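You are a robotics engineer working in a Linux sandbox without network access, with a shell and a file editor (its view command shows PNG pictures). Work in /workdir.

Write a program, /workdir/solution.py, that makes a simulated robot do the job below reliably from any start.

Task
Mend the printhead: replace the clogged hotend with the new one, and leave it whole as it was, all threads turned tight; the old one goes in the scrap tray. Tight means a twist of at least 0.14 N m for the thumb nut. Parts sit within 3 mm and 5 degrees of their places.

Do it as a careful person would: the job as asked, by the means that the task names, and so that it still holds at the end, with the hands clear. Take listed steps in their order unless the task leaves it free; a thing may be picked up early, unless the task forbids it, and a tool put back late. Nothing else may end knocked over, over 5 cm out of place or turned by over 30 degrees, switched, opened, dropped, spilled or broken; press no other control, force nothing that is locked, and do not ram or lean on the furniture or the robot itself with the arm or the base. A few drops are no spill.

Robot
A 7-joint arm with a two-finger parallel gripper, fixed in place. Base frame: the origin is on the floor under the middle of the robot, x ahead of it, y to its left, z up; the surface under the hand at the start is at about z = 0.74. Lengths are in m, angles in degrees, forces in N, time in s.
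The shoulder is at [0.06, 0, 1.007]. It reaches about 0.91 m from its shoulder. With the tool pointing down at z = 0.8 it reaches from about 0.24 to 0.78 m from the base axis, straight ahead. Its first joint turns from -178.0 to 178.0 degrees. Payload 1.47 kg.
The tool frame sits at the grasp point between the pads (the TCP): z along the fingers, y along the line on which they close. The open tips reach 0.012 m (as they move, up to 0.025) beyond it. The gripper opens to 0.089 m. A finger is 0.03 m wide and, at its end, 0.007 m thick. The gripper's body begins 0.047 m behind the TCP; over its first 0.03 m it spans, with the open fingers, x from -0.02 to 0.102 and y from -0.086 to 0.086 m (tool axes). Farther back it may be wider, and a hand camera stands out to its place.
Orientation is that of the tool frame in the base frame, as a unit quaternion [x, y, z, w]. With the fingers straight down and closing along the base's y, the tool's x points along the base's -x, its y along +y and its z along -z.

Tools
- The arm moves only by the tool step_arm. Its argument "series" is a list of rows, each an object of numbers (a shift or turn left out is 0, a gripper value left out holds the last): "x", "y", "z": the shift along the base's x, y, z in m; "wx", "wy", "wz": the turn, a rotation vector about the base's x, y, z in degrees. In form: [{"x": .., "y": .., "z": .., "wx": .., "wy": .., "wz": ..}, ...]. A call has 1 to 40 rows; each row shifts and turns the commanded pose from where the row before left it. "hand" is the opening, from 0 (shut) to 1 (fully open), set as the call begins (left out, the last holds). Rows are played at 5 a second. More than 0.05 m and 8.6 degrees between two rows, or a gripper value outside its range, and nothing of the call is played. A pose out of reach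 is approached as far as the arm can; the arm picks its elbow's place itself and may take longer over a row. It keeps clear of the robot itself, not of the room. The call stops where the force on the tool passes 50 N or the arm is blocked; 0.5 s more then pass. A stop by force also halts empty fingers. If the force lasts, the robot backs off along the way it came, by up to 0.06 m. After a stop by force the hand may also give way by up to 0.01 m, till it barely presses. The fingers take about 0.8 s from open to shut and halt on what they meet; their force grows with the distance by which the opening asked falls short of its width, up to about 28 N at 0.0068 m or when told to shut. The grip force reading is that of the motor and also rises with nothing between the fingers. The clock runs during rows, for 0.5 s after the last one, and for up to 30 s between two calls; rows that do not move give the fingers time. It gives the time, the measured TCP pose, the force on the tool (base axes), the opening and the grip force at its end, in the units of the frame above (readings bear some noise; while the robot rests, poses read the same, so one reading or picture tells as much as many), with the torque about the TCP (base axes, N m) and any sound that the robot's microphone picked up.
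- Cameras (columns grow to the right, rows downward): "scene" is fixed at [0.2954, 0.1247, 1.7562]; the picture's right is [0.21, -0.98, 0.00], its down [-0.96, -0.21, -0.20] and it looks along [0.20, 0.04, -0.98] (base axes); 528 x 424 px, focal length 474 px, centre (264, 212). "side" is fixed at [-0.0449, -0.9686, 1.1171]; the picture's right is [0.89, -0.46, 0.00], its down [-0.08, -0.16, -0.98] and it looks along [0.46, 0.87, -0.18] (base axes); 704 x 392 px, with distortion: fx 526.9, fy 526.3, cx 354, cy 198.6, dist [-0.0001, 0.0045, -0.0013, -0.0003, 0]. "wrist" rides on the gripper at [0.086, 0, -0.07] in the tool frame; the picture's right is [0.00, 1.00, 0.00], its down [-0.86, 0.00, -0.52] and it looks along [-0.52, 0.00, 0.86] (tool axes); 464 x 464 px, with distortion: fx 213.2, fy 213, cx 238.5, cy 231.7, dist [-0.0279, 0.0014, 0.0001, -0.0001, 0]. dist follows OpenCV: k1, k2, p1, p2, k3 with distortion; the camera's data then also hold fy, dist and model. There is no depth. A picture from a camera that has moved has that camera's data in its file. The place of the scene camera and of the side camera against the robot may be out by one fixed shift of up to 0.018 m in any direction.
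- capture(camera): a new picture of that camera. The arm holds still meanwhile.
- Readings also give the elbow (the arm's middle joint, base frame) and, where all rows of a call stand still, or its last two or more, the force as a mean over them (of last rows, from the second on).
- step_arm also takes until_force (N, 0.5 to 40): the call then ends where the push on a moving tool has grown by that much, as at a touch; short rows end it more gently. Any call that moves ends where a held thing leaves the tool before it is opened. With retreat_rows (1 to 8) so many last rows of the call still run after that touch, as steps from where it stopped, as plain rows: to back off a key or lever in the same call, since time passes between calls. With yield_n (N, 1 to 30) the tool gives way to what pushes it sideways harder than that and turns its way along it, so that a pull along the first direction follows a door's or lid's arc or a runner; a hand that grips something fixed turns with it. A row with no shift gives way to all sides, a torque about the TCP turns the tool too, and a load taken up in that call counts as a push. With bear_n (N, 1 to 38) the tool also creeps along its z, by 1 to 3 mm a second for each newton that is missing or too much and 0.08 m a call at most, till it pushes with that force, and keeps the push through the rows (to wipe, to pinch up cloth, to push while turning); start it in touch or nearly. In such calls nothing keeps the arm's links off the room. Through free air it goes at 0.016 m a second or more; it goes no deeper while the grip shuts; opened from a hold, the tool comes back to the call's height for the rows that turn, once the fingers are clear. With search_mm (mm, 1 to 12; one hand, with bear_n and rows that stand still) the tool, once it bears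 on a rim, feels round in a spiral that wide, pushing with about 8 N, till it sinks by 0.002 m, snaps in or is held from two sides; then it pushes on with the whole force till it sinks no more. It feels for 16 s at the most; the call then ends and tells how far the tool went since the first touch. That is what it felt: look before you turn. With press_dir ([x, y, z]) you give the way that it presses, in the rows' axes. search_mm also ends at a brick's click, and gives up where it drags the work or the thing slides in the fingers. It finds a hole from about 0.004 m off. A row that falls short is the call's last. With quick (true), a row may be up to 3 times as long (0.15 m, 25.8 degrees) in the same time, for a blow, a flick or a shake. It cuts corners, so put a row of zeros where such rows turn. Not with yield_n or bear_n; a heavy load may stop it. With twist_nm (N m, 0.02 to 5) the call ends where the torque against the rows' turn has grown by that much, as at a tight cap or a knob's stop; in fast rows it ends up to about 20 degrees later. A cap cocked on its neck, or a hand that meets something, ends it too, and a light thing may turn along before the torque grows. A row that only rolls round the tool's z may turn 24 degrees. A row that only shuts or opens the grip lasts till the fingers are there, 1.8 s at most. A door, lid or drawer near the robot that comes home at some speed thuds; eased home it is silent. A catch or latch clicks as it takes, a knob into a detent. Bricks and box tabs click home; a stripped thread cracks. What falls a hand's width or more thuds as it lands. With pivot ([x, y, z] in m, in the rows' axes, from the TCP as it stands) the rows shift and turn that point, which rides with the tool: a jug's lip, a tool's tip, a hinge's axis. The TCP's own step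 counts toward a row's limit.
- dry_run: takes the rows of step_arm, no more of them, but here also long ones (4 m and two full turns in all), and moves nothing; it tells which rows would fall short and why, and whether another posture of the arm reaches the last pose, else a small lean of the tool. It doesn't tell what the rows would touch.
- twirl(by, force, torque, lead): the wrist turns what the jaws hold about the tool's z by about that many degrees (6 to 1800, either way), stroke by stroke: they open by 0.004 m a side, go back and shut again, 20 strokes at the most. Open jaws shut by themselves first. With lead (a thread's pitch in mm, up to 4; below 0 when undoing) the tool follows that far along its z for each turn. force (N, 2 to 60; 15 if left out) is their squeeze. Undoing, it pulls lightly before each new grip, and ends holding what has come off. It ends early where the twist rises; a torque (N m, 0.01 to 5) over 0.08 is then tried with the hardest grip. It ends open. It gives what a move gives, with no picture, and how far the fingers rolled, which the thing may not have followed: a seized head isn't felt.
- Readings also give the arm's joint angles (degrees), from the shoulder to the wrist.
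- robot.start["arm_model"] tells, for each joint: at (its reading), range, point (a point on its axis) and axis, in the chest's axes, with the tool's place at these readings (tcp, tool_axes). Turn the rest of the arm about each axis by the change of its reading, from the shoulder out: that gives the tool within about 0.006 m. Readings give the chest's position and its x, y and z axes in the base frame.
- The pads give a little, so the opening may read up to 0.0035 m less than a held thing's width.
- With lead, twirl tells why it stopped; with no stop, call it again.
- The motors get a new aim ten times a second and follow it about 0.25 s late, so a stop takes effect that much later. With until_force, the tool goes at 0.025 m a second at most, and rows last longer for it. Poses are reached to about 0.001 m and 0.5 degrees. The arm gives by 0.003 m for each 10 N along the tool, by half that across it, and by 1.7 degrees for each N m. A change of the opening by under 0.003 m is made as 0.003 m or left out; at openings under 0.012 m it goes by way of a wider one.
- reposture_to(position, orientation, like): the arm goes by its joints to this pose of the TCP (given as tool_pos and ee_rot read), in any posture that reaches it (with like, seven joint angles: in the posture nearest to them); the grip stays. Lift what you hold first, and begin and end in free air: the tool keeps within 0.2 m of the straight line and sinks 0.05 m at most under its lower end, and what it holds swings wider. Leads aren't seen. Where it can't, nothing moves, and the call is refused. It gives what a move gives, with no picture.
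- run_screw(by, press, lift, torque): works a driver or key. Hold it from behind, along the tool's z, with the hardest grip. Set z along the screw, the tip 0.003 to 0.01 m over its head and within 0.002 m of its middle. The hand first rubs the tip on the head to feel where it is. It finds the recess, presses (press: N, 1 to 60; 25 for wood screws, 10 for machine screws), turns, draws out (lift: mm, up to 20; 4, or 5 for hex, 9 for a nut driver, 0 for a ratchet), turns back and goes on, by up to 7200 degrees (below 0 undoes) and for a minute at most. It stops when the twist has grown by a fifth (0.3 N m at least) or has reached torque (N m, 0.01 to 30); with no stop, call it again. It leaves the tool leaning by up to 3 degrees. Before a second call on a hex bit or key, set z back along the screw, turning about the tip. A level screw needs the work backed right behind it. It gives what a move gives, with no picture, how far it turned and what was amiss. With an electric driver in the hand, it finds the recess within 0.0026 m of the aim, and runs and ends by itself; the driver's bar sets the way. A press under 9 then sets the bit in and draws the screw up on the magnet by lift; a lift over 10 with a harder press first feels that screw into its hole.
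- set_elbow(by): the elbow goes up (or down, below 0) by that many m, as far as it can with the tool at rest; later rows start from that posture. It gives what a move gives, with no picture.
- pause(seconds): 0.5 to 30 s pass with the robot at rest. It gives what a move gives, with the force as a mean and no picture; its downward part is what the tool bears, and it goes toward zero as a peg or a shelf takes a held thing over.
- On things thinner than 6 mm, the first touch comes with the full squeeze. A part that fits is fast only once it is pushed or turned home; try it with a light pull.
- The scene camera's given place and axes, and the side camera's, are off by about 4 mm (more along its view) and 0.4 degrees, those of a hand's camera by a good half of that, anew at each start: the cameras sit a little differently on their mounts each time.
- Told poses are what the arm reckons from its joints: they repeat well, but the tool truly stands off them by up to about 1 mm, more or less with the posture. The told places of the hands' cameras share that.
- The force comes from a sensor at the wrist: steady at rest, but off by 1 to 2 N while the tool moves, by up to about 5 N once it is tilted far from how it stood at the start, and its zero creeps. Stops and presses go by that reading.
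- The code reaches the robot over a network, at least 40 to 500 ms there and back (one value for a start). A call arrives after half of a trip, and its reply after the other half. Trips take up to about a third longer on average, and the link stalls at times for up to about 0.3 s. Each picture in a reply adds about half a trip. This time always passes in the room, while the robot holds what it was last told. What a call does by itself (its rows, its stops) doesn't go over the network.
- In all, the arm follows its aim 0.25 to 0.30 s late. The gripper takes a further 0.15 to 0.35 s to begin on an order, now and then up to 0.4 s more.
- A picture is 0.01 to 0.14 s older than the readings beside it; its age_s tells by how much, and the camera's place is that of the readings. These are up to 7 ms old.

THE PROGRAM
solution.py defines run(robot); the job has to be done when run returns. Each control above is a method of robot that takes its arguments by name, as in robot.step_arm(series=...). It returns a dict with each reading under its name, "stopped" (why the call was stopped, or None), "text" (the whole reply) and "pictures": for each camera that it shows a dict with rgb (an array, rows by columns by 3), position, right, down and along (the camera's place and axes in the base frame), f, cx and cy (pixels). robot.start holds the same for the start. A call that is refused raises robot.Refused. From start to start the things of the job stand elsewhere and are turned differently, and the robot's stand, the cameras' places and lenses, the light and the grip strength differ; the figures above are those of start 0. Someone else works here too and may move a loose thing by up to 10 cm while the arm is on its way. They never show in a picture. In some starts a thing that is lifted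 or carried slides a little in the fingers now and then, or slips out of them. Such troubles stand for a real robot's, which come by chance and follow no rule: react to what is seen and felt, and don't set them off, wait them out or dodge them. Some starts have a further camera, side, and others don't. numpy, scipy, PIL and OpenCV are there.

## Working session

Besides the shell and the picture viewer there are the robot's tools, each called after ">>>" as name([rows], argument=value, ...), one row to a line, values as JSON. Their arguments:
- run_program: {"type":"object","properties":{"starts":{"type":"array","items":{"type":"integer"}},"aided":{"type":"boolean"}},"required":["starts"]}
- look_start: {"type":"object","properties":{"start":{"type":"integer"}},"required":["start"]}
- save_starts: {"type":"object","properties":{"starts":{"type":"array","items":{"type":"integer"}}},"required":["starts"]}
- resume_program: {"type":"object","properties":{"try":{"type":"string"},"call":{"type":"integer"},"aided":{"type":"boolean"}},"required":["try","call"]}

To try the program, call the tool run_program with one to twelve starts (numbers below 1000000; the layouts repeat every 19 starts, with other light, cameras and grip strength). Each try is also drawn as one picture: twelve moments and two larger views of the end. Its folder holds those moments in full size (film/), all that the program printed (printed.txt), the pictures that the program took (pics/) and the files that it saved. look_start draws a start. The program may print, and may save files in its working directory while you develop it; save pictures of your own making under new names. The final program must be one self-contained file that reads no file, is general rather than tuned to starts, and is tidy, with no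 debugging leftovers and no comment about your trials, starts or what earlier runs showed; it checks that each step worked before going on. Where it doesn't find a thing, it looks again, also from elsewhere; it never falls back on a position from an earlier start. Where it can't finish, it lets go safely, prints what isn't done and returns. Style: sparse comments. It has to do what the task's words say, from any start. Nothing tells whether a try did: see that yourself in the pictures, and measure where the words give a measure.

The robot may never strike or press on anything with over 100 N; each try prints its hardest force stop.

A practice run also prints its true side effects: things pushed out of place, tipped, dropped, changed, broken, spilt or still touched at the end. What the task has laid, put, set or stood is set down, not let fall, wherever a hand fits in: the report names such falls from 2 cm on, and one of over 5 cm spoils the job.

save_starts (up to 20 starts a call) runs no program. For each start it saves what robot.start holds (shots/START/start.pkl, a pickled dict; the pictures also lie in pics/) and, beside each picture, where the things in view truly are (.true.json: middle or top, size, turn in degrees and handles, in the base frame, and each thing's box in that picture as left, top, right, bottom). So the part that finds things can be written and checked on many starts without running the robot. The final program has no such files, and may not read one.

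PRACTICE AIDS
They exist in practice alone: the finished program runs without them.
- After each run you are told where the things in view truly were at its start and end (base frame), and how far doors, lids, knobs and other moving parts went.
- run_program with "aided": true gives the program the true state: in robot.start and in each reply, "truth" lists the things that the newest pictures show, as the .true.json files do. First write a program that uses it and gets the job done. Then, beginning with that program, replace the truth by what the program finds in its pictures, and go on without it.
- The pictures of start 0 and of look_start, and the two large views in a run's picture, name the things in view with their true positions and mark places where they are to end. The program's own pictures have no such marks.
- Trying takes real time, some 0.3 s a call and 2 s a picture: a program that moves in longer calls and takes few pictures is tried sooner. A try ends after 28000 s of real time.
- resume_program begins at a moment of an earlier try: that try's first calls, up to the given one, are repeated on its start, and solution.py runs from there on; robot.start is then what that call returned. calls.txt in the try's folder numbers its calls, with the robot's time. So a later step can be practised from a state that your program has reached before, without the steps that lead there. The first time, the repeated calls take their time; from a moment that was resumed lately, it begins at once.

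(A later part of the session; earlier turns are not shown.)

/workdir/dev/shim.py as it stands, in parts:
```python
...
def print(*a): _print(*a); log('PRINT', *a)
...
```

```bash
cd /workdir/dev; cat p3_job.py
```

```text
# ---------------------------------------------------------------- parts and grips

LEANS = (0, -8, 8, -16, 16, -24, 24, -30, 30, 38, 45, 53, 60)
SKEWS = (0, -2.5, 2.5, -5, 5)


class Grip:
    """Fingers closing along an axis of a part, their tips at one of the depths beyond `centre` (part frame, mm).

    `fits` marks a grip firm enough to bring the part to its seat."""

    def __init__(self, axis, width, depths, centre=(0, 0, 0), offsets=(0,), cost=0.0, fits=False):
        self.axis, self.width, self.centre = axis, width * MM, MM * np.array(centre)
        self.depths, self.offsets, self.cost, self.fits = depths, offsets, cost, fits

    def choices(self, T):
        """(cost, tool pose, way in) for each way of taking this grip on a part that lies at T."""
        for closing in np.outer((1, -1), T[:3, :3] @ self.axis):
            if abs(closing[2]) > 0.75:
                return
            down = (closing * closing[2] - Z) / np.sqrt(1 - closing[2] ** 2)
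            frame = pose(carry(T, self.centre))
            frame[:3, :3] = np.column_stack([np.cross(closing, down), closing, down])
            for lean, depth, offset in itertools.product(LEANS, self.depths, self.offsets):
                cost = 8 * abs(closing[2]) + abs(lean) / 10 + abs(offset) / 5 + 0.6 * (self.depths[0] - depth)
                tool = frame @ spin(Y, lean) @ pose((offset * MM, 0, depth * MM - tip_reach(self.width)))
                yield self.cost + cost, tool, down

    def skewed(self, tool, skew):
        """The tool leaning sideways, one fingertip that many mm above the other; the squeeze then rolls the part."""
        tips = pose((0, 0, tip_reach(self.width) - 5 * MM))
        return tool @ tips @ spin(X, np.degrees(skew * MM / max(self.width, 0.018))) @ inverse(tips)


class Part:
    """`home` is its middle in the printhead's frame; `alike` lists the turns that leave it as it was.

    It may first meet its seat `entry` above home, and has gone in once it is no more than `rest` above (mm)."""

    def __init__(self, name, model, home=(0, 0, 0), entry=0, rest=0, grips=(), alike=(np.eye(4),)):
        self.name, self.model, self.grips, self.alike = name, model, grips, alike
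        self.home, self.entry, self.rest = pose(MM * np.array(home)), entry * MM, rest * MM
        self.pose = None
        self.seated = False

    def tilt(self, T):
        return min(tilt_of(T @ turn) for turn in self.alike)


def make_cover():
    offsets = (0, -6, 6, -12, 12)
    return Part('cover', COVER, (0, 0, 51.7), 38, 3.0, [
        Grip(X, 46, (3, 0, -4, -8), offsets=offsets, fits=True),
        Grip(Y, 80, (3, 0, -4, -8), offsets=offsets, cost=2)])


def make_nut():
    turns = [pose(yaw=yaw) for yaw in range(0, 360, 15)]
    by_its_rim = [Grip(T[:3, 0], 19.8, (6.5, 4, 2, 0), (0, 0, 2), (0, -5, 5, -9, 9), fits=True) for T in turns[:12]]
    by_its_faces = Grip(Z, 14, (6, 3), offsets=(0, -6, 6), cost=2)
    return Part('thumb nut', NUT, (0, 26, 61), 8, 7.4, [*by_its_rim, by_its_faces], turns)


def make_bar():
    along = (0, -8, 8, -18, 18)
    return Part('clamp bar', BAR, (0, 0, 50), 16, 2.5, [
        Grip(X, 14, (2.4, 0), offsets=along, fits=True),
        Grip(Y, 68, (2.4, 0), offsets=(0, -5, 5, -9, 9), cost=1),
        Grip(Z, 8, (4, 0), offsets=along, cost=2)], [pose(), spin(X, 180), spin(Y, 180), spin(Z, 180)])


def make_hotend(name, alike):
    offsets = (0, -4, 4, -8, 8, -11, 11)
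    return Part(name, HOTEND, (0, 0, 38), 6, 3.6, [
        Grip(X, 48.4, (4, 2.5), (11.2, 0, 0), offsets, fits=True),
        Grip(Y, 22, (5, 2), offsets=offsets),
        Grip(Z, 16, (6, 3), offsets=offsets, cost=1),
        Grip(Y, 18, (5, 3), (23, 0, 0), (-10.5, 10.5), cost=-1),
        Grip(Z, 12, (6, 3), (23, 0, 0), (-10.5, 10.5))], alike)


def set_downs(part, held, width):
    """(cost, tool pose) for each way of setting a part held so down on the origin, cheapest first.

    A part that lies the wrong way up is turned by leaning the hand, and may tip the last of the way."""
    axis = held[:3, 2] if abs(held[1, 2]) < 0.7 else held[:3, 0]
    hand, options = hand_model(width), []

    def rise(lean):
        T = DOWN @ spin(Y, lean) @ held
        return T[2, 3] - part.model.lowest(T)

    for quarter in range(4):
        flat = wrap(90 * quarter - np.degrees(np.arctan2(axis[0], axis[2])))
        for tip in (0, -15, 15, -30, 30):
            if -32 < flat + tip < 62 and rise(flat + 1.5 * tip) >= rise(flat + tip):
                tool = DOWN @ spin(Y, flat + tip)
                own, fingers = part.model.lowest(tool @ held), hand.lowest(tool)
                wrong = part.tilt(DOWN @ spin(Y, flat) @ held)
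                cost = wrong / 3 + abs(tip) / 5 + abs(flat + tip) / 15 + max(0, own - fingers) / MM / 2
                options.append((cost, pose((*-(tool @ held)[:2, 3], -min(own, fingers))) @ tool))
    return sorted(options, key=first)


# ---------------------------------------------------------------- the bench

HOVER = 0.05
MARGIN = 0.008
CLUTTER = 0.035
FARTHEST = 0.86
GOOD_MATCH, FAIR_MATCH, POOR_MATCH = 0.68, 0.62, 0.48
LEAST_SHADE = dict(grey=-0.35, dark=0.6, red=0.55, blue=0.7)
HEATER_BLOCK = MM * grid((21, 23, 25), (-3, 0, 3), (-2, 2))
NUT_TOP = MM * np.column_stack([circle(0, 0, 5), np.full(16, 7)])


class Bench:
    """What stands where, and how the hand gets about and looks at it."""

    def __init__(self, robot):
        self.robot, self.arm = robot, Arm(robot)
        self.cover, self.nut, self.bar, self.tray = make_cover(), make_nut(), make_bar(), Part('scrap tray', TRAY)
        self.new = make_hotend('new hotend', [pose(), spin(X, 180)])
        self.old = make_hotend('clogged hotend', QUARTER_TURNS)
        self.parts = [self.cover, self.nut, self.bar, self.old, self.new, self.tray]
        self.table, self.head, self.leaflet, self.white = 0.74, None, None, None
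        self.holding, self.held, self.grip_width = None, None, None
        self.setbacks, self.poor_matches, self.misgrips = 0, [], []

    def things(self, *without):
        """All that is known to stand on the table, as (model, pose)."""
        loose = [(p.model, p.pose) for p in self.parts if p is not self.holding and p not in without]
        return [(model, T) for model, T in [(HEAD, self.head), (LEAFLET, self.leaflet), *loose] if T is not None]

    def carried(self, tool):
        return [(self.holding.model, tool @ self.held)] if self.holding else []

    def room(self, tool, width, *without, load=(), floor=0.0):
        """The hand's clearance at this pose."""
        table = (TABLE, pose((0, 0, self.table + floor)))
        return clearance([(hand_model(width), tool), *load], [table, *self.things(*without)])

    def set_head(self, T):
        self.head = T
        for part in self.parts:
            if part.seated:
                part.pose = T @ part.home

    def whim(self):
        """A little chance in each choice, so that a failed step is not repeated in just the same way."""
        return CHANCE.uniform(0, min(self.setbacks, 3))

    # ---- getting about

    def check_hold(self):
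        part, arm = self.holding, self.arm
        if part is None:
            return
        if 'left the tool' in arm.text or arm.width < self.grip_width - 6 * MM:
            self.holding, part.pose = None, arm.tool @ self.held
            raise Mishap(f'the {part.name} slipped out of the fingers')
        if abs(arm.width - self.grip_width) > 2 * MM:
            self.grip_width = arm.width
            raise Mishap(f'the {part.name} shifted in the fingers')

    def go(self, *targets, **options):
        """A move through free air, which must not lose what the hand holds."""
        stopped = self.arm.move(*targets, **options)
        self.check_hold()
        if stopped:
            raise Mishap(f'a move was stopped: {stopped}')

    def route(self, target):
        """Up, across and down, no higher than the things in the way ask; None if there is no such way."""
        arm = self.arm
        start = arm.tool

        def clear(T):
            load = self.carried(raised(T, -MARGIN))
            return within(T) and self.room(T, arm.width, load=load, floor=CLUTTER) > MARGIN

        def within(T):
            return arm.slack(T) > min(0.005, arm.slack(start) - MM) and np.hypot(*T[:2, 3]) > min(0.25, near - MM)

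        near, middle = np.hypot(*start[:2, 3]), (start + target)[:3, 3] / 2
        aside = arm.upright(middle * max(0.8, 0.38 / np.hypot(*middle[:2])), arm.twist(target))
        low, high = sorted((start[2, 3], target[2, 3]))
        for stops in ([start, target], [start, aside, target]):
            for z in (*np.arange(high, high + 0.2, 0.01), *np.arange(low, high, 0.03)[::-1]):
                level = [raised(T, z - T[2, 3]) for T in stops]
                way = [T for A, B in zip(level, level[1:]) for T in arm.line(A, B, 0.015, 12)]
                if within(level[0]) and all(map(clear, way[::-1])):
                    return [*level, target]

    def follow_route(self, target):
        route = self.route(target)
        if route is None:
            raise Mishap('there is no clear way')
        self.go(*route, step=0.025 if self.holding else 0.04, rest=2)

    def straighten(self):
        """Out of a posture with a joint at its limit: draw the hand in and up, and unfold the arm."""
        arm, target = self.arm, self.arm.tool.copy()
        target[:3, 3] = [*0.45 * unit(target[:2, 3]), self.table + 0.25]
        with contextlib.suppress(Mishap):
            self.follow_route(target)
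        if arm.tool[2, 3] < self.table + 0.12:
            arm.read(self.robot.set_elbow(by=0.1))
            self.go(raised(arm.tool, self.table + 0.13 - arm.tool[2, 3]), step=0.02, turn=False)
        arm.unfold()
        self.check_hold()

    def travel(self, target):
        try:
            self.follow_route(target)
        except Cramp:
            log('CRAMP') #DBG
            self.straighten()
            self.follow_route(target)

    def picture_from(self, tools):
        """A picture from the first of these tool poses that the hand can get to, or None."""
        for tool in tools:
            roomy = self.arm.reaches(tool) and self.room(tool, self.arm.width, load=self.carried(tool)) > 2 * MARGIN
            if roomy and self.route(tool):
                self.travel(tool)
                return self.arm.picture()

    def aim(self, point, height, twist, behind, side=0.0):
        """The tool pose that high above the table with the camera that far behind and beside the point."""
        spot = np.array([*point[:2], self.table + height])
        return self.arm.upright(spot, twist) @ pose((behind - self.arm.eye[0], side, 0))

    def look_at(self, point, height, twist=0.0, behind=0.07):
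        distance = np.hypot(*point[:2])
        picture = self.picture_from(
            self.aim(point * max(distance - inward, 0.36) / distance, height + lift, share * twist, behind)
            for share in (1, 0.5) for lift in (0, 0.03, 0.06, 0.1) for inward in (0, 0.03, 0.07, 0.12, 0.2, 0.3))
        if picture is None:
            raise Mishap('there is no room to look from')
        return picture

    def view(self, point, height, part=None, earlier=(), facing=np.zeros(3)):
        """A picture of the spot from where little hides it: from the side it faces, and not as the earlier ones."""
        arm, options = self.arm, []
        cloud = (*point[:2], self.table) + MM * grid((-15, 0, 15), (-15, 0, 15), (7, 18, 40)).reshape(-1, 3)
        middle, things, hand = cloud.mean(0), self.things(part), hand_model(arm.width, whole=False)
        stances = itertools.product(range(-150, 151, 50), (0, 0.04, 0.1), (0.1, 0.45, 0.8), (0, -0.45, 0.45))
        for twist, lift, behind, side in stances:
            distance = height + lift - arm.eye[2]
            tool = self.aim(point, height + lift, twist, behind * distance, side * distance)
            eye = carry(tool, arm.eye)
            shown = 1 - hidden(eye, cloud, [*things, (hand, tool), *self.carried(tool)], 0).mean()
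            sight = unit(eye - middle)
            fresh = min([0.8, *(np.linalg.norm(sight - unit(p.eye - middle)) for p in earlier)])
            cost = 8 * np.linalg.norm(eye - middle) - 5 * shown - 2.5 * fresh - 5 * min(0.6, sight @ facing)
            options.append((cost + abs(twist - arm.roll) / 300 + 0.2 * self.whim(), tool))
        return self.picture_from(tool for _, tool in sorted(options, key=first)) or self.look_at(point, height)

    def overviews(self):
        """Pictures of the whole table, from the hand's camera and the fixed one."""
        arm = self.arm
        middle = 15 if self.head is None else arm.heading(self.head[:3, 3])
        for turn in (0, 35, -35, 70, -70):
            point = carry(pose(arm.shoulder, middle + turn), (0.45, 0, 0))
            yield self.look_at(point, 0.25, 150 if turn < 0 else -150, 0.13)
            yield arm.picture('scene')
            yield self.look_at(point * 1.3, 0.25)

    # ---- finding the printhead

    def sightings(self, picture, model, faces, others=(), doubt=None, count=8):
        """(merit, pose) for where one picture shows the model lying on the table, best first."""
        height = MM * model.blob[1][2] - model.lowest(pose())
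        centres = blobs([picture], model, (0.3, 0), 0.7, [self.table + height], others, count)
        found = [f[1:] for c in centres for f in find([picture], model, c, faces, self.table, others, doubt)[:1]]
        log('  seen', [(round(s, 2), np.round(T[:3, 3] * 1e3).tolist(), round(yaw_of(T)), round(tilt_of(T))) for s, T in sorted(found, key=first, reverse=True)[:3]]) #DBG
        return sorted(found, key=first, reverse=True)

    def find_head(self):
        start = self.robot.start['pictures']
        fingers = [(hand_model(self.arm.width, whole=False), self.arm.tool)]
        pictures = [] if self.setbacks else [Picture(start['scene']), Picture(start['wrist'], fingers)]
        self.arm.set_opening(FULL_OPENING)
        self.arm.unfold()
        for picture in itertools.chain(pictures, self.overviews()):
            for merit, T in self.sightings(picture, HEAD, FACES[:1], count=16)[:1]:
                if merit > 0.42 and self.survey(T):
                    return True
        raise Trouble('the printhead was not found')

    def survey(self, guess):
        """Fit the printhead's pose and the camera's mount together, from pictures all round it."""
        arm, middle = self.arm, carry(guess, (-0.02, 0, 0))
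        pictures = [self.look_at(middle, 0.2, -145)]
        found = self.sightings(pictures[0], HEAD, FACES[:1], count=16)
        if not found or found[0][0] < 0.45:
            return False
        middle = carry(found[0][1], (-0.02, 0, 0))
        for twist, height, behind in ((-70, 0.13, 0.06), (85, 0.2, 0.07), (0, 0.12, 0.07)):
            pictures.append(self.look_at(middle, height, twist, behind))

        def solve(T, height):
            def state(q):
                return nudged(T, [*q[6:9], 0, 0, q[9]]), nudged(np.eye(4), q[:6])
< truncated lines 308-542 >
...* 1e3, 2), round(angle(T, part.pose), 2), round(borne, 2)) #DBG
            if part is self.nut:
                borne = max(borne, *(support([picture], face, T, self.things(part)) - 0.2 for face in (BORE, COLLAR)))
            if borne < 0.45 - 0.05 * self.setbacks or gap(T, part.pose) > 4 * MM:
                raise Mishap(f'the {part.name} is no longer where it was')
            part.pose = T
        arm.set_opening(opening)
        tool = part.pose @ stance
        target = tool @ pose((0, shift, 0))
        top = carry(part.pose, part.model.corners())[:, 2].max()
        above = pose(-down * (top + 4 * MM - hand_model(opening).lowest(target))) @ target
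        self.go(above, step=0.01)
        arm.settle(above)
        self.misgrips.append(tool)
        if arm.move(target, step=0.003, turn=False, until_force=3) and gap(arm.tool, target) > 2 * MM:
            raise Mishap(f'a finger met something at the {part.name}')
        arm.set_opening(0)
        part.seated = False
        if abs(arm.width - grip.width) > 3 * MM:
            raise Mishap(f'the grip on the {part.name} failed')
        self.misgrips.pop()
        error = carry(inverse(arm.tool), tool[:3, 3])
        self.holding, self.held, self.grip_width = part, pose(error * (1, 0, 1)) @ held, arm.width
        return grip

    def unscrew(self):
        arm, nut = self.arm, self.holding
        self.holding = None
        for _ in range(6):
            if 'come off' in arm.twirl(by=-1800, force=30, lead=-1.0):
                arm.set_opening(0)
                self.holding = nut
                return self.check_hold()
        raise Mishap('the thumb nut does not come off')

    def pick_up(self, part, fitting=False):
        """Gives the grip that was used."""
        home = self.head @ part.home
        threaded = part is self.nut and gap(part.pose, home) < part.entry
        if threaded:
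            part.pose = raised(home, (part.pose - home)[2, 3])
        grip = self.grasp(part, fitting)
        if threaded:
            self.unscrew()
        self.go(raised(self.arm.tool, part.entry + 0.01), step=0.004, turn=False)
        self.recheck_hold(self.arm.picture())
        return grip

    def recheck_hold(self, picture):
        """Follow a part that has slid down in the fingers."""
        model, tool = self.holding.model, self.arm.tool
        fits = [fit_pose([picture], model, raised(tool @ self.held, -slid), (0.7, 0.5, 3), (0, 0, 0), axes=tool[:3, :3])
                for slid in (0, 0.005, 0.01, 0.015)]
        T, borne = max(fits, key=lambda f: f[1] - 5 * gap(f[0], tool @ self.held))
        slid = (inverse(tool) @ T - self.held)[2, 3]
        log('  hold', self.holding.name, np.round((inverse(tool) @ T - self.held)[:3, 3] * 1e3, 2), round(borne, 2)) #DBG
        true_hold(self) #DBG
        if borne > 0.5 and abs(slid) > 2 * MM:
            self.held = pose((0, 0, slid)) @ self.held

    # ---- setting down

    def release(self):
        arm, part = self.arm, self.holding
        part.pose = arm.tool @ self.held
        widths = self.grip_width + MM * np.array([14, 9, 6])
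        opening = next((width for width in widths if self.room(arm.tool, width, floor=-0.01) > 0), widths[-1])
        self.holding = None
        arm.set_opening(opening)
        self.go(raised(arm.tool, 0.04), step=0.008, turn=False)

    def plan_release(self, spots):
        """The best tool pose for setting the held part down on one of the (cost, point)."""
        arm, part = self.arm, self.holding
        options = [(cost + extra + abs(twist) / 45 + self.whim(), arm.upright(point, twist) @ DOWN @ tool)
                   for cost, tool in set_downs(part, self.held, self.grip_width)
                   for extra, point in spots for twist in range(-135, 136, 15)]
        for _, tool in sorted(options, key=first):
            roomy = self.usable(raised(tool, 1.5 * MM), self.grip_width + 10 * MM, part)
            if roomy and clearance(self.carried(raised(tool, 0.006)), self.things()) > 0.004:
                log('  release', round(_, 1), np.round(tool[:3, 3] * 1e3, 1), 'twist', round(arm.twist(tool)), 'lean', round(np.degrees(np.arcsin(tool[2, 0]))), 'tilt', round(tilt_of(tool @ self.held))) #DBG
                return tool
        raise Mishap(f'there is no room to set the {part.name} down')

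    def set_down(self, tool):
        arm = self.arm
        level = self.holding.model.lowest(tool @ self.held)
        self.travel(raised(tool, 0.018))
        touched = arm.feel(0.028, 2.5)
        self.check_hold()
        self.recheck_hold(arm.picture())
        if not touched or self.holding.model.lowest(arm.tool @ self.held) > level + 0.007:
            raise Mishap(f'there is no level ground for the {self.holding.name}')
        self.release()

    def parking(self, part):
        """(cost, point) for spots of plain, free table in front of the printhead; best first."""
        picture = self.look_at(carry(self.head, (0, -0.16, 0)), 0.22, behind=0.08)
        points = carry(self.head, grid(np.arange(-0.3, 0.3, 0.003), np.arange(-0.36, -0.03, 0.003), 0)[:, :, 0])
        pixels, seen = picture.in_sight(points, self.carried(self.arm.tool))
        view = cv2.GaussianBlur(np.log(sample(picture.rgb, pixels) + 12), (0, 0), 1)
        busy = cv2.morphologyEx(view, cv2.MORPH_GRADIENT, np.ones((3, 3))).max(2) > 0.15
        plain = 0.003 * cv2.distanceTransform(np.pad(seen & ~busy, 1).astype(np.uint8), cv2.DIST_L2, 5)[1:-1, 1:-1]
        radius = np.linalg.norm(part.model.corners()[:, :2], axis=1).max()
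        spots = []
        for point, margin in zip(points[::5, ::5].reshape(-1, 3), plain[::5, ::5].ravel() - radius):
            if margin > 0 and np.hypot(*point[:2]) > 0.34:
                free = clearance([(part.model, pose(point + 0.01 * Z, yaw_of(self.head)))], self.things(part))
                distance = np.linalg.norm(point - self.head[:3, 3])
                spots.append((50 * (distance + 3 * max(0, 0.045 - free) + 2 * max(0, 0.02 - margin)), point))
        if not spots:
            raise Mishap('there is no free spot on the table')
        return sorted(spots, key=first)[:20]

    def park(self, spots=None):
        self.set_down(self.plan_release(spots or self.parking(self.holding)))

    # ---- the steps; each tells whether it is done

    def take_off(self, part):
        spots = self.parking(part)
        if not part.seated:
            self.locate(part)
        self.pick_up(part)
        self.park(spots)
        return part.tilt(part.pose) < 45

    def in_tray(self, part):
        corners = carry(inverse(self.tray.pose) @ part.pose, part.model.corners())
        return np.all(np.abs(corners) < (0.063, 0.048, 0.03))

    def scrap(self, part):
        if self.setbacks:
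            self.locate(self.tray)
        if not part.seated:
            self.locate(part)
            if self.in_tray(part):
                return True
        self.pick_up(part)
        self.travel(raised(self.plan_release([(0, carry(self.tray.pose, 0.004 * Z))]), 0.06))
        picture = self.arm.picture()
        T, borne = fit_pose([picture], TRAY, self.tray.pose, (4, 4, 0), (0, 0, 3), self.carried(self.arm.tool))
        log('  tray', np.round((T - self.tray.pose)[:3, 3] * 1e3, 1), borne) #DBG
        if borne < 0.45 or gap(T, self.tray.pose) > 0.008:
            self.locate(self.tray)
        self.set_down(self.plan_release([(0, carry(self.tray.pose, 0.004 * Z))]))
        picture = self.arm.picture()
        part.pose, borne = fit_pose([picture], part.model, part.pose, (3, 3, 2), (4, 4, 4), self.things(part))
        log('  check', part.name, np.round(part.pose[:3, 3] * 1e3, 1), round(borne, 2)) #DBG
        return borne > 0.5 and self.in_tray(part)

    def sits(self, part):
        log('  sits', min((round(angle(part.pose, T), 1), np.round((inverse(self.head) @ part.pose - part.home)[:3, 3] * 1e3, 1).tolist()) for T in self.places(part))) #DBG
        return any(gap(part.pose, T) < 2.2 * MM and angle(part.pose, T) < 6 for T in self.places(part))

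    def height(self):
        """How far the held part is above its place."""
        log('  height', round((self.arm.tool @ self.held - self.head @ self.holding.home)[2, 3] * 1e3, 2), np.round((self.arm.tool @ self.held - self.head @ self.holding.home)[:2, 3] * 1e3, 2)) #DBG
        self.check_hold()
        return (self.arm.tool @ self.held - self.head @ self.holding.home)[2, 3]

    def insert(self, goal):
        """Lower the held part onto its seat, feeling for the way in if it rests on a rim."""
        arm, part = self.arm, self.holding
        place = inverse(self.head) @ goal
        self.travel(raised(goal, part.entry + 0.017) @ inverse(self.held))
        picture = arm.picture()
        self.recheck_hold(picture)
        self.recheck_head(picture)
        above = raised(self.head @ place, part.entry + 0.006) @ inverse(self.held)
        self.go(above, step=0.004)
        arm.settle(above)
        arm.feel(part.entry + 0.01, 3, 0.0015)
        for search in (3, 5):
            if self.height() > part.rest:
                self.recheck_hold(arm.picture())
            if self.height() > part.rest:
                arm.play(STILL * 3, bear_n=6, search_mm=search)
        if self.height() > part.rest + MM:
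            raise Mishap(f'the {part.name} does not go in')

    def screw_down(self, torque):
        """Tells whether the nut stood that torque, and stood it again with the fingertips well clear of the bar."""
        arm = self.arm
        ending = arm.twirl(by=1800, force=20, lead=1.0, torque=torque)
        if arm.width < self.grip_width / 2:
            raise Mishap('the thumb nut came off its stud')
        height = (self.head @ self.nut.home)[2, 3] - 3 * MM + tip_reach(self.grip_width)
        self.go(raised(arm.tool, height - arm.tool[2, 3]), step=0.002, turn=False)
        return TIGHT in ending and TIGHT in arm.twirl(by=90, force=20, lead=1.0, torque=torque - 0.02)

    def start_thread(self):
        """A slow stroke under a light push; a quick one sways the hand and may pull the nut off."""
        arm = self.arm
        arm.play([{'wz': -4.0}] * int(min(130, 160 - arm.roll) / 4), bear_n=4)
        arm.play([{'z': MM}])
        self.check_hold()

    def tighten(self):
        arm, nut = self.arm, self.holding
        self.start_thread()
        self.holding, nut.pose = None, arm.tool @ self.held
        tight = any(map(self.screw_down, (0.24, 0.24, 0.24, 0.24, 0.22, 0.2)))
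        nut.seated = True
        self.go(raised(arm.tool, 0.04), step=0.008, turn=False)
        nut.pose, _ = fit_pose([arm.picture()], NUT, self.head @ nut.home, (0.7, 0.7, 3), (0, 0, 0), self.things(nut))
        log('  check nut', tight, round(_, 2)) #DBG
        return tight and self.sits(nut)

    def press(self):
        arm = self.arm
        for force in (24, 32):
            arm.play(STILL * 8, bear_n=force)
            if 'snap' in arm.text:
                break
        home = 'snap' in arm.text or self.height() < -1.5 * MM
        self.go(raised(arm.tool, 0.006), step=0.003, turn=False)
        return home

    def put_on(self, part):
        self.locate(part)
        if part in (self.new, self.bar) and self.sits(part):
            part.seated = True
            return True
        upright = part.tilt(part.pose) < 0.5
        if part is self.cover and upright:
            self.find_notch()
        grip = self.pick_up(part, fitting=upright)
        goal = self.seat_for(part, grip, self.held) if upright else None
        if goal is None:
            self.park()
            return False
        self.insert(goal)
        if part is self.nut:
            if not self.tighten():
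                self.take_off(part)
            return part.seated
        home = part is not self.cover or self.press()
        self.release()
        picture = self.arm.picture()
        part.pose, borne = fit_pose([picture], part.model, goal, (2, 2, 2), (3, 3, 3), self.things(part))
        log('  check', part.name, round(borne, 2)) #DBG
        part.seated = home and borne > 0.5 and self.sits(part)
        return part.seated

    # ---- when a step fails

    def back_off(self):
        arm = self.arm
        arm.play(STILL * 2)
        if not self.holding:
            arm.set_opening(arm.width + 0.008)
        clear = self.holding.entry + 0.01 if self.holding else 0.04
        if self.room(arm.tool, arm.width, load=self.carried(arm.tool)) < 0.015:
            with contextlib.suppress(Cramp):
                self.go(raised(arm.tool, clear), step=0.006, turn=False)

    def attempt(self, step, *part):
        self.setbacks, self.poor_matches, self.misgrips, trouble = 0, [], [], None
        for _ in range(TRIES):
            try:
                if trouble:
                    self.back_off()
                if isinstance(trouble, Cramp):
                    self.straighten()
                trouble = None
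                if self.holding:
                    self.park()
                log('STEP', step.__name__, [p.name for p in part]) #DBG
                if step(*part):
                    return
            except (Mishap, self.robot.Refused) as mishap:
                print(f'Trying again: {mishap}.')
                self.setbacks, trouble = self.setbacks + 1, mishap
        raise Trouble('too many tries failed')

    def let_go(self):
        """Leave nothing in the hand, and the hand clear."""
        arm = self.arm
        with contextlib.suppress(Trouble, self.robot.Refused):
            self.back_off()
            if self.holding:
                self.park()
        with contextlib.suppress(Trouble, self.robot.Refused):
            if self.holding:
                arm.feel(arm.tool[2, 3] - self.table, 2.5)
                self.release()
            arm.move(raised(arm.tool, max(0.01, self.table + 0.2 - arm.tool[2, 3])), step=0.02, turn=False)

    def run(self):
        steps = [('find the printhead', self.find_head),
                 ('find the new hotend', self.locate, self.new),
                 ('find the scrap tray', self.locate, self.tray),
                 ('take off the cover', self.take_off, self.cover),
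                 ('unscrew the thumb nut', self.take_off, self.nut),
                 ('take off the clamp bar', self.take_off, self.bar),
                 ('put the clogged hotend in the tray', self.scrap, self.old),
                 ('seat the new hotend', self.put_on, self.new),
                 ('put on the clamp bar', self.put_on, self.bar),
                 ('tighten the thumb nut', self.put_on, self.nut),
                 ('press on the cover', self.put_on, self.cover)]
        try:
            while steps:
                self.attempt(*steps[0][1:])
                steps.pop(0)
            print('The printhead is mended.')
        except Exception as trouble:
            print(f'Stopped: {trouble}. Not done: {"; ".join(step[0] for step in steps)}.')
        self.let_go()


def run(robot):
    Job(robot).run()
```

```bash
cd /workdir; for s in 2012 2020 2019; do echo == $s; grep -n twirl runs/042_start$s/calls.txt | tail -4; done; cat dev/t13.py; cd dev; python3 t13.py 2>/dev/null | tail -40
```

```text
== 2012
226:226 667.0 s twirl
228:228 728.6 s twirl
230:230 763.9 s twirl
232:232 776.5 s twirl
== 2020
207:207 625.8 s twirl
209:209 696.3 s twirl
211:211 719.0 s twirl
213:213 731.8 s twirl
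== 2019
188:188 608.1 s twirl
190:190 670.0 s twirl
192:192 706.1 s twirl
194:194 719.6 s twirl
from tools import *
import re
for d in sorted(glob.glob('/workdir/runs/042_*')+glob.glob('/workdir/runs/030_*')+glob.glob('/workdir/runs/024_*')):
    run=d.split('/')[-1]; ev=events(run); L=open(d+'/log.txt').read()
    ns=[tru(e,'thumb nut') for e in ev.values()]; ns=[n for n in ns if n]
    part=L[L.rindex("STEP put_on ['thumb nut']"):L.rindex("STEP put_on ['cover']")]
    c=int(re.findall(r'picture wrist (\d+)',part)[-1]); n=tru(ev[c],'thumb nut'); b=tru(ev[c],'clamp bar')
    print(run, ns[0]['centre'][2], ns[0]['yaw'], n['yaw'], (n['yaw']-b['yaw']-90)%180, len(re.findall('torque asked',part)), set(re.findall(r'w (0.019\d)',part)))
024_start951 0.801 -90.0 36.0 36.0 2 {'0.0198', '0.0191'}
024_start952 0.801 -90.0 -110.0 70.0 2 {'0.0198'}
024_start953 0.801 -90.0 -144.0 36.0 2 {'0.0198'}
024_start954 0.801 -90.0 -131.0 49.0 2 {'0.0198', '0.0192'}
024_start955 0.801 -90.0 55.0 55.0 2 {'0.0198', '0.0196'}
024_start956 0.801 -90.0 45.0 46.0 2 {'0.0198', '0.0194'}
024_start957 0.801 -90.0 55.0 55.0 2 {'0.0198', '0.0196'}
024_start958 0.801 -90.0 -132.0 48.0 3 {'0.0198', '0.0192'}
024_start959 0.801 -90.0 55.0 55.0 2 {'0.0198', '0.0196'}
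024_start960 0.801 -90.0 41.0 41.0 2 {'0.0198', '0.0196'}
024_start961 0.801 -90.0 54.0 54.0 2 {'0.0198', '0.0195'}
024_start962 0.801 -90.0 -164.0 16.0 2 {'0.0198', '0.0195'}
030_start2000 0.801 -90.0 -128.0 53.0 2 {'0.0198', '0.0191'}
030_start2001 0.801 -90.0 49.0 49.0 2 {'0.0198', '0.0192', '0.0195'}
030_start2002 0.801 -90.0 43.0 43.0 2 {'0.0198', '0.0196'}
030_start2003 0.801 -90.0 48.0 48.0 2 {'0.0198', '0.0196'}
030_start2004 0.801 -90.0 -134.0 47.0 2 {'0.0198', '0.0196'}
030_start2005 0.801 -90.0 49.0 49.0 2 {'0.0198', '0.0192'}
030_start2006 0.801 -90.0 -147.0 33.0 2 {'0.0198', '0.0195'}
030_start2007 0.801 -90.0 -136.0 45.0 2 {'0.0198', '0.0196'}
030_start2008 0.801 -90.0 -127.0 53.0 2 {'0.0198', '0.0195'}
030_start2009 0.801 -90.0 -128.0 52.0 2 {'0.0198', '0.0199'}
030_start2010 0.801 -45.0 -84.0 51.0 2 {'0.0198', '0.0195'}
030_start2011 0.801 -90.0 -133.0 47.0 3 {'0.0198', '0.0192'}
042_start2012 0.801 -90.0 53.0 53.0 2 {'0.0198', '0.0197'}
042_start2013 0.801 -90.0 45.0 45.0 2 {'0.0198', '0.0199'}
042_start2014 0.801 -90.0 50.0 50.0 2 {'0.0198', '0.0192', '0.0195'}
042_start2015 0.801 -90.0 42.0 42.0 3 {'0.0198'}
042_start2016 0.801 -90.0 -147.0 33.0 2 {'0.0198'}
042_start2017 0.801 -90.0 50.0 50.0 2 {'0.0198', '0.0192'}
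042_start2018 0.801 -90.0 -146.0 34.0 2 {'0.0198', '0.0196', '0.0192'}
042_start2019 0.801 -90.0 51.0 52.0 2 {'0.0198'}
042_start2020 0.801 -90.0 52.0 52.0 2 {'0.0198', '0.0192'}
042_start2021 0.801 -90.0 49.0 49.0 2 {'0.0198', '0.0192', '0.0195'}
042_start2022 0.801 -90.0 47.0 48.0 3 {'0.0198', '0.0192'}
042_start2023 0.801 -90.0 -139.0 41.0 2 {'0.0198', '0.0196'}
```

```bash
cd /workdir; ls runs/042_start2012 | head -30; sed -n 226,240p runs/042_start2012/calls.txt; grep -n -i "twirl\|torque" runs/042_start2012/log.txt | tail -12 | cut -c1-420; cat runs/045_start2016/printed.txt; cat runs/044_start2018/printed.txt; cat runs/043_start2016/printed.txt
```

```text
calls.txt
events.pkl
film
film.png
log.txt
pics
printed.txt
solution.py
226 667.0 s twirl
227 667.8 s step_arm
228 728.6 s twirl
229 729.6 s step_arm
230 763.9 s twirl
231 764.7 s step_arm
232 776.5 s twirl
233 778.1 s step_arm
234 778.2 s capture
235 780.3 s step_arm
236 783.3 s step_arm
237 783.4 s capture
238 785.4 s step_arm
239 785.5 s capture
240 788.3 s step_arm
652:       763.9 [615.2 226.2 822.6] yaw -146.0 lean 1.4 F [-0.05, 0.31, 0.0] w 0.0296 j [14, 33, 9, 96, -7, 50, -7] the twist at the wrist rose to the torque asked for 
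656:       776.5 [615.4 226.4 822.7] yaw -146.9 lean 1.4 F [-0.17, 0.23, -0.07] w 0.0296 j [14, 33, 9, 96, -7, 50, -7] the twist at the wrist rose to the torque asked for 
zero 0.014 [-147.0]
27.9
0.201 [-149.0] []; 0.205 [-151.0] []; 0.17 [-153.0] []; 0.167 [-155.0] []; 0.165 [-156.0] []; 0.147 [-157.0] []; 0.13 [-157.0] []; 0.084 [-157.0] []; 0.191 [-159.0] []; 0.192 [-160.0] []; 0.133 [-160.0] []; 0.058 [-160.0] []; 0.21 [-162.0] []; 0.194 [-163.0] []; 0.114 [-163.0] []; 0.051 [-163.0] []; 0.167 [-164.0] []; 0.146 [-165.0] []; 0.11 [-165.0] []; 0.074 [-165.0] []; 0.131 [-166.0] []; 0.089 [-166.0] []; zero -0.01 [-146.0]
0.17 [0.5, -0.6, -0.2] [-147.0]
0.17 [-0.4, -0.8, -0.2] [-147.0]
0.14 [0.8, -0.5, -0.2] [-147.0]
0.2 [0.5, -0.1, -0.4] [-148.0]
0.15 [0.3, -0.7, -0.3] [-148.0]
0.17 [-0.2, -0.8, -0.1] [-149.0]
0.19 [0.3, 0.1, -0.5] [-149.0]
0.12 [0.2, -1.0, -0.6] [-149.0]
0.1 [-0.5, -1.7, -0.2] [-150.0]
0.12 [-0.6, -0.5, -0.4] [-150.0]
0.16 [0.4, -0.3, -0.8] [-150.0]
0.18 [0.3, -0.5, -0.7] [-151.0]
zero 0.02 [-147.0]
0.12 [-0.6, -0.1, 0.2] [-147.0]
0.13 [-1.0, -0.3, 1.0] [-147.0]
0.11 [0.8, -0.5, 0.6] [-148.0]
0.12 [0.4, -0.5, 0.5] [-148.0]
0.18 [-1.9, -0.2, 1.8] [-148.0]
0.17 [-1.7, 0.0, 1.3] [-149.0]
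0.2 [-1.4, 0.2, 0.9] [-149.0]
0.2 [0.7, -0.2, 0.7] [-149.0]
0.15 [-1.6, 0.0, 1.1] [-150.0]
0.19 [0.3, -0.1, 0.5] [-150.0]
0.18 [-2.2, 0.2, 1.8] [-151.0]
0.17 [-0.8, 0.0, 0.7] [-151.0]
```

>>> resume_program(try="042_start2012", call=232, aided=true)

```text
start 2012: the program ran to its end; ended at 985 s after 242 calls; force stops 0; side effects: ph nut is still touched; picture: runs/046_start2012/film.png
truly, at the start (base frame, m): new hotend middle [0.665, 0.229, 0.75], turned 69.0 degrees; head cover middle [0.59, 0.226, 0.792], turned -90.0 degrees; clogged hotend middle [0.59, 0.215, 0.778], turned -90.0 degrees; scrap tray top [0.62, -0.05, 0.744], turned 90.0 degrees
truly, at the end (base frame, m): new hotend middle [0.59, 0.215, 0.778], turned -90.0 degrees; clamp bar middle [0.59, 0.227, 0.79], turned -90.0 degrees; thumb nut middle [0.616, 0.226, 0.801], turned 35.0 degrees; head cover middle [0.395, 0.225, 0.761], turned -57.0 degrees; clogged hotend middle [0.616, -0.043, 0.752], turned 114.0 degrees; scrap tray top [0.62, -0.05, 0.744], turned 90.0 degrees; leaflet middle [0.846, 0.301, 0.873], turned -85.0 degrees; small pad middle [0.58, 0.49, 0.742], turned -90.0 degrees; scrap tray middle [0.62, -0.05, 0.751], turned -90.0 degrees
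zero 0.014 [53.0]
28.0
0.17 [50.0] []; 0.195 [48.0] []; 0.174 [47.0] []; 0.171 [46.0] []; 0.152 [45.0] []; 0.106 [45.0] []; 0.051 [45.0] []; 0.166 [44.0] []; 0.185 [43.0] []; 0.153 [42.0] []; 0.059 [42.0] []; 0.18 [41.0] []; 0.172 [39.0] []; 0.16 [39.0] []; 0.085 [39.0] []; 0.157 [38.0] []; 0.181 [37.0] []; 0.134 [37.0] []; 0.051 [37.0] []; 0.186 [36.0] []; 0.191 [35.0] []; 0.131 [35.0] [];
```

```bash
cd /workdir; cat > solution.py <<'EOF'
import numpy as np
def yaw(robot):
    return [t['yaw'] for t in robot.capture(camera='wrist').get('truth', []) if t['name'] == 'thumb nut']
def torque(robot, w, n=6):
    return np.mean([robot.step_arm(series=[{'wz': w}])['wrist_torque'][2] for _ in range(n)])
def regrip(robot):
    robot.step_arm(series=[{'x': 0.0}]*3, hand=0.33)
    robot.step_arm(series=[{'x': 0.0}]*5, hand=0)
def run(robot):
    z0 = np.mean([robot.pause(seconds=0.5)['wrist_torque'][2] for _ in range(20)])
    print('zero', round(z0, 3), yaw(robot))
    robot.step_arm(series=[{'x': 0.0}]*5, hand=0)
    for k in range(12):
        t = torque(robot, 1.5)
        print(round(t - z0, 3), yaw(robot), end='; ')
    print('\nback')
    regrip(robot)
    for k in range(24):
        t = torque(robot, -1.0)
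        print(round(t - z0, 3), yaw(robot), end='; ')
        if k > 10 and k % 2: regrip(robot)
EOF
```

```text
(no output)
```

>>> resume_program(try="042_start2012", call=232, aided=true)

```text
start 2012: the program ran to its end; ended at 1021 s after 290 calls; force stops 0; side effects: ph nut is still touched; picture: runs/047_start2012/film.png
truly, at the start (base frame, m): new hotend middle [0.665, 0.229, 0.75], turned 69.0 degrees; head cover middle [0.59, 0.226, 0.792], turned -90.0 degrees; clogged hotend middle [0.59, 0.215, 0.778], turned -90.0 degrees; scrap tray top [0.62, -0.05, 0.744], turned 90.0 degrees
truly, at the end (base frame, m): new hotend middle [0.59, 0.215, 0.778], turned -90.0 degrees; clamp bar middle [0.59, 0.227, 0.79], turned -90.0 degrees; thumb nut middle [0.616, 0.226, 0.801], turned 48.0 degrees; head cover middle [0.395, 0.225, 0.761], turned -57.0 degrees; clogged hotend middle [0.616, -0.043, 0.752], turned 114.0 degrees; scrap tray top [0.62, -0.05, 0.744], turned 90.0 degrees; leaflet middle [0.846, 0.301, 0.873], turned -85.0 degrees; small pad middle [0.58, 0.49, 0.742], turned -90.0 degrees; scrap tray middle [0.62, -0.05, 0.751], turned -90.0 degrees
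zero 0.014 [53.0]
-0.109 [55.0]; -0.146 [63.0]; -0.094 [72.0]; -0.057 [81.0]; -0.041 [90.0]; -0.037 [99.0]; -0.022 [108.0]; -0.014 [117.0]; -0.016 [127.0]; -0.009 [136.0]; -0.012 [145.0]; -0.016 [154.0]; 
back
0.013 [148.0]; 0.004 [142.0]; 0.001 [137.0]; 0.009 [131.0]; 0.013 [125.0]; 0.009 [119.0]; 0.018 [113.0]; 0.009 [107.0]; 0.023 [101.0]; 0.028 [96.0]; 0.044 [90.0]; 0.056 [84.0]; 0.066 [79.0]; 0.064 [73.0]; 0.121 [68.0]; 0.149 [63.0]; 0.178 [58.0]; 0.198 [54.0]; 0.188 [53.0]; 0.168 [52.0]; 0.136 [51.0]; 0.076 [51.0]; 0.146 [50.0]; 0.213 [49.0];
```

```bash
cd /workdir; L=runs/024_start952/log.txt; n=$(grep -n "STEP put_on \['thumb nut'\]" $L | tail -1 | cut -d: -f1); sed -n "$n,\$p" $L | awk '/STEP put_on \[.cover/{exit} {print}' | tail -32 | cut -c1-260; grep -n "def screw_down" -A12 runs/024_start952/solution.py; grep -n "def tighten" -A14 runs/024_start952/solution.py
```

```text
    picture wrist 190
  hold thumb nut [-0.52 -0.98  0.79] 0.91
    TRUE hold [-0.2 -0.3 -0.1] tilt 1 dyaw 87
  head [ 0.03 -0.14 -0.  ] -0.09 0.95
    play 3 {}
       571.0 [667.  -22.3 835.8] yaw -179.5 lean 0.2 F [0.4, -0.3, -0.2] w 0.0201 j [-13, 35, 14, 92, -10, 55, 3]  
    play 1 {}
       572.0 [666.9 -23.4 835.8] yaw -179.5 lean 0.2 F [0.4, -0.3, -0.2] w 0.0201 j [-13, 35, 14, 92, -10, 55, 3]  
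    play 1 {}
       573.0 [666.7 -23.4 837. ] yaw -179.5 lean 0.2 F [0.3, -0.3, -0.3] w 0.0201 j [-13, 35, 14, 92, -10, 55, 3]  
    play 1 {}
       574.1 [667.4 -22.2 835.9] yaw -179.5 lean 0.2 F [0.5, -0.3, -0.4] w 0.0201 j [-13, 35, 14, 92, -10, 55, 3]  
    play 1 {}
       575.1 [666.9 -23.5 836. ] yaw -179.5 lean 0.2 F [0.6, -0.4, -0.3] w 0.0201 j [-13, 35, 14, 92, -10, 55, 3]  
    play 12 {'until_force': 3}
       577.1 [666.6 -23.8 828.3] yaw -179.5 lean 0.3 F [1.8, -1.1, -3.6] w 0.0201 j [-13, 35, 14, 92, -10, 54, 3] stopped in row 6: the force on the tool changed by as much as was asked; the commanded pose now lies on the row's line, as far along as the tool g
  height 6.21 [-0.16 -0.86]
  height 6.21 [-0.16 -0.86]
  height 6.21 [-0.16 -0.86]
  height 6.21 [-0.16 -0.86]
  height 6.21 [-0.16 -0.86]
       639.8 [665.6 -24.6 825.5] yaw 0.5 lean 0.9 F [0.35, -0.14, -0.3] w 0.0313 j [21, 39, -30, 91, 23, 56, 163]  
       701.3 [666.5 -24.3 822.5] yaw 0.5 lean 1.0 F [0.34, -0.52, -0.37] w 0.0313 j [22, 40, -32, 91, 25, 57, 162]  
       745.2 [665.9 -23.8 822.1] yaw 146.2 lean 1.0 F [0.47, -0.21, -0.21] w 0.0309 j [2, 36, -5, 92, 5, 54, 28] the twist at the wrist rose to the torque asked for 
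    play 1 {}
       746.3 [665.9 -23.8 822. ] yaw 146.2 lean 1.0 F [0.5, -0.3, -0.2] w 0.0309 j [2, 36, -5, 92, 5, 54, 28]  
       758.1 [666.3 -24.1 822.1] yaw 141.4 lean 0.8 F [0.64, -0.42, -0.41] w 0.0296 j [3, 36, -6, 91, 5, 54, 33] the twist at the wrist rose to the torque asked for 
    play 5 {}
       759.9 [666.1 -24.1 861.9] yaw 141.4 lean 0.8 F [0.4, -0.5, -0.5] w 0.0296 j [3, 33, -6, 90, 5, 59, 33]  
    picture wrist 203
  check nut True 0.86
  sits (np.float64(0.0), [0.1, -0.1, -0.1])
1318:    def screw_down(self, torque):
1319-        """Tells whether the nut stood that torque, and stood it again with the fingertips well clear of the bar."""
1320-        arm = self.arm
1321-        if 'torque asked' not in arm.twirl(by=1800, force=20, lead=1.0, torque=torque):
1322-            return False
1323-        height = (self.head @ self.nut.home)[2, 3] - 3.5 * MM + tip_reach(self.grip_width)
1324-        self.go(raised(arm.tool, height - arm.tool[2, 3]), step=0.002, turn=False)
1325-        return 'torque asked' in arm.twirl(by=90, force=20, lead=1.0, torque=torque - 0.02)
1326-
1327-    def tighten(self):
1328-        arm, nut = self.arm, self.holding
1329-        self.holding, nut.pose = None, arm.tool @ self.held
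1330-        tight = any(map(self.screw_down, (0.24, 0.24, 0.24, 0.24, 0.22, 0.2)))
1327:    def tighten(self):
1328-        arm, nut = self.arm, self.holding
1329-        self.holding, nut.pose = None, arm.tool @ self.held
1330-        tight = any(map(self.screw_down, (0.24, 0.24, 0.24, 0.24, 0.22, 0.2)))
1331-        self.go(raised(arm.tool, 0.04), step=0.008, turn=False)
1332-        nut.pose, borne = fit_pose([arm.picture()], NUT, self.head @ nut.home, (0.7, 0.7, 3), (0, 0, 0), self.things(nut))
1333-        log('  check nut', tight, round(borne, 2)) #DBG
1334-        return tight and self.sits(nut)
1335-
1336-    def press(self):
1337-        arm = self.arm
1338-        for force in (24, 32):
1339-            arm.play(STILL * 8, bear_n=force)
1340-            if 'snap' in arm.text:
1341-                break
```

```bash
cd /workdir/dev; cat p2_arm.py; cat shim.py
```

```text
# ---------------------------------------------------------------- the arm

FULL_OPENING = 0.089
STILL = [{'x': 0.0}]


class Arm:
    def __init__(self, robot):
        self.robot = robot
        self.read(robot.start)
        self.mount = np.eye(4)
        self.opening = FULL_OPENING
        self.eye = carry(inverse(self.tool), robot.start['pictures']['wrist']['position'])
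        model = robot.start['arm_model']
        joints, axis = np.array(model['point']), np.array(model['axis'][6])
        self.shoulder = joints[1] + robot.start['chest position']
        self.span = np.linalg.norm(joints[3] - joints[1]) + np.linalg.norm(joints[5] - joints[3])
        hand = model['tcp'] - joints[5]
        self.hand_length, self.wrist_offset = abs(hand @ axis), np.linalg.norm(np.cross(hand, axis))

    def read(self, reply):
        self.tool = pose(reply['tool_pos'])
        self.tool[:3, :3] = Rotation.from_quat(reply['ee_rot']).as_matrix()
        self.width = reply['grip_width']
        self.roll = reply['joint angles'][6]
        self.text = reply['text']
        log('      ', reply['t'], np.round(self.tool[:3, 3] * 1e3, 1), f'yaw {yaw_of(self.tool @ DOWN):.1f} lean {tilt_of(self.tool @ DOWN):.1f}', 'F', reply.get('mean force', reply['force']), 'w', self.width, 'j', [round(j) for j in reply['joint angles']], reply['stopped'] or '', [l for l in self.text.split('\n') if l.startswith('heard')] or '') #DBG
        remember(self, reply) #DBG
        return reply['stopped']

    def heading(self, point):
        return np.degrees(np.arctan2(*(point[:2] - self.shoulder[:2])[::-1]))

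    def twist(self, T):
        """About the angle of the last joint at this tool pose."""
        return wrap(self.heading(T[:3, 3]) - yaw_of(T @ DOWN) + 180)

    def wrist(self, T):
        """From the shoulder to the wrist at this tool pose."""
        return T[:3, 3] - self.hand_length * T[:3, 2] - self.shoulder

    def slack(self, T):
        """How far this tool pose lies within the arm's reach."""
        d = self.wrist(T)
        along = d @ T[:3, 2]
        return self.span - np.hypot(np.sqrt(d @ d - along ** 2) - self.wrist_offset, along)

    def reaches(self, T):
        folded = np.hypot(*T[:2, 3]) < 0.26 or np.linalg.norm(self.wrist(T)) < 0.185
        return self.slack(T) > 0.008 and abs(self.twist(T)) < 160 and not folded

    def upright(self, point, twist=0.0):
        return pose(point, self.heading(point) + 180 - twist) @ DOWN

    def line(self, A, B, step, degrees=7.5):
        """Poses from A to B, turning the way round that the last joint allows."""
        start = self.twist(A)
        if abs(start) > 120 and angle(A, self.tool) < 30:
            start = self.roll + wrap(start - self.roll)
        yaw = wrap(self.heading(B[:3, 3]) - self.heading(A[:3, 3])) + start - self.twist(B)
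        if angle(A, B) < 10:
            yaw = 0.0
        rest = turn_between(A, spin(Z, -yaw) @ B)
        n = int(np.ceil(max(gap(A, B) / step, (abs(yaw) + np.linalg.norm(rest)) / degrees) - 1e-6))
        poses = [spin(Z, s * yaw) @ spin(rest, s) @ A for s in np.linspace(0, 1, n + 1)[1:]]
        for k, T in enumerate(poses, 1):
            T[:3, 3] = A[:3, 3] + (B - A)[:3, 3] * k / n
        return poses

    def play(self, rows, **options):
        log('    play', len(rows), options) #DBG
        for k in range(0, len(rows), 40):
            stopped = self.read(self.robot.step_arm(series=rows[k:k + 40], **options))
            if stopped:
                return stopped

    def move(self, *targets, step=0.04, turn=True, rest=0, **options):
        """Along straight lines through the targets; gives the reason if it was stopped."""
        poses = [self.tool]
        for target in targets:
            poses += self.line(poses[-1], target, step)
        changes = [np.append((B - A)[:3, 3], turn_between(A, B) * turn) for A, B in zip(poses, poses[1:])]
        rows = [dict(zip(('x', 'y', 'z', 'wx', 'wy', 'wz'), change.tolist())) for change in changes]
        stopped = self.play(rows + STILL * rest, **options)
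        log('    miss', stopped is not None, round(gap(self.tool, poses[-1]) * 1e3, 1), round(angle(self.tool, poses[-1]), 1)) #DBG
        if not stopped and (gap(self.tool, poses[-1]) > 0.014 or angle(self.tool, poses[-1]) > 8):
            raise Cramp('the arm fell short of a pose')
        return stopped

    def settle(self, target):
        """Work off what a move left of its error."""
        for _ in range(4):
            turn = angle(self.tool, target) > 0.4
            if gap(self.tool, target) < 0.3 * MM and not turn:
                break
            if self.move(target, step=0.005, turn=turn):
                raise Mishap('the hand met something')

    def feel(self, depth, force, step=0.002):
        """Straight down till a touch; tells whether it was stopped."""
        return bool(self.move(raised(self.tool, -depth), step=step, turn=False, until_force=force))

    def twirl(self, **options):
        return self.read(self.robot.twirl(**options)) or ''

    def set_opening(self, width):
        self.opening = float(np.clip(width, 0, FULL_OPENING))
        if abs(self.opening - self.width) > MM:
            self.play(STILL * 3, hand=self.opening / FULL_OPENING)

    def unfold(self):
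        """Into a posture with the elbow up and the last joint in the middle of its range."""
        heading = float(np.clip(self.heading(self.tool[:3, 3]), -40, 40))
        point = carry(pose(self.shoulder, heading), (0.33, 0, 0))
        point[2] = self.tool[2, 3]
        home = Rotation.from_matrix(self.upright(point)[:3, :3]).as_quat()
        try:
            self.read(self.robot.reposture_to(position=point.tolist(), orientation=home.tolist(),
                                              like=[heading, -10, 0, 120, 0, 70, 0]))
        except self.robot.Refused:
            self.move(self.upright(point))

    def picture(self, camera='wrist'):
        reply = self.robot.capture(camera=camera)
        data = reply['pictures'][camera]
        remember(self, reply, camera) #DBG
        if camera != 'wrist':
            return Picture(data)
        return Picture(data, [(hand_model(self.width, whole=False), self.tool)], self.mount)


import pickle as _pickle
_LOG = dict(calls=0, truth=[], events=[])
_F = open('log.txt', 'w')
_print = print
def log(*a): _print(*a, file=_F, flush=True)
def print(*a): _print(*a); log('PRINT', *a)
def remember(arm, reply, camera=None):
    if 'arm_model' not in reply: _LOG['calls'] += 1
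    if reply.get('t', 0) > 2600 and not _LOG.get('late'):
        _LOG['late'] = True
        raise Trouble('DEV time limit')
    if 'truth' in reply: _LOG['truth'] = reply['truth']
    if camera:
        log('    picture', camera, _LOG['calls'])
        _LOG['events'].append(dict(call=_LOG['calls'], tool=arm.tool, width=arm.width, mount=arm.mount, truth=_LOG['truth']))
        _pickle.dump(_LOG['events'], open('events.pkl', 'wb'))
def true_pose(part):
    name = {'cover': 'head cover'}.get(part.name, part.name)
    for t in _LOG['truth']:
        if t['name'] == name and 'centre' in t: return t
def true_hold(job):
    part = job.holding; t = true_pose(part)
    _LOG['events'][-1].update(part=part.name, held=job.held)
    _pickle.dump(_LOG['events'], open('events.pkl', 'wb'))
    if t:
        c = carry(job.arm.tool @ job.held, (0.0112, 0, 0) if part.model is HOTEND else (0, 0, 0))
        log('    TRUE hold', np.round((t['centre'] - c) @ job.arm.tool[:3, :3] * 1e3, 1), 'tilt', t['tilt'], 'dyaw', round(wrap(t['yaw'] - yaw_of(job.arm.tool @ job.held))))

def true_loc(job, part, T, guess, merit):
    t = true_pose(part)
    _LOG['events'][-1].update(locate=part.name, found=T, guess=guess, table=job.table, white=job.white, head=job.head, leaflet=job.leaflet,
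                              poses={p.name: p.pose for p in job.parts if p is not job.holding})
    _pickle.dump(_LOG['events'], open('events.pkl', 'wb'))
    if T is None: log('    LOC none', t and (t['centre'], t['yaw'], t['tilt']))
    else:
        c = carry(T, (0.0112, 0, 0) if part.model is HOTEND else (0, 0, 0.011) if part.model is TRAY else (0, 0, 0))
        log('    LOC', part.name, round(merit, 2), np.round(c * 1e3, 1), round(yaw_of(T)), round(tilt_of(T)), 'TRUE', t and (np.round((t['centre'] - c) * 1e3, 1), t['yaw'], t['tilt']))
```

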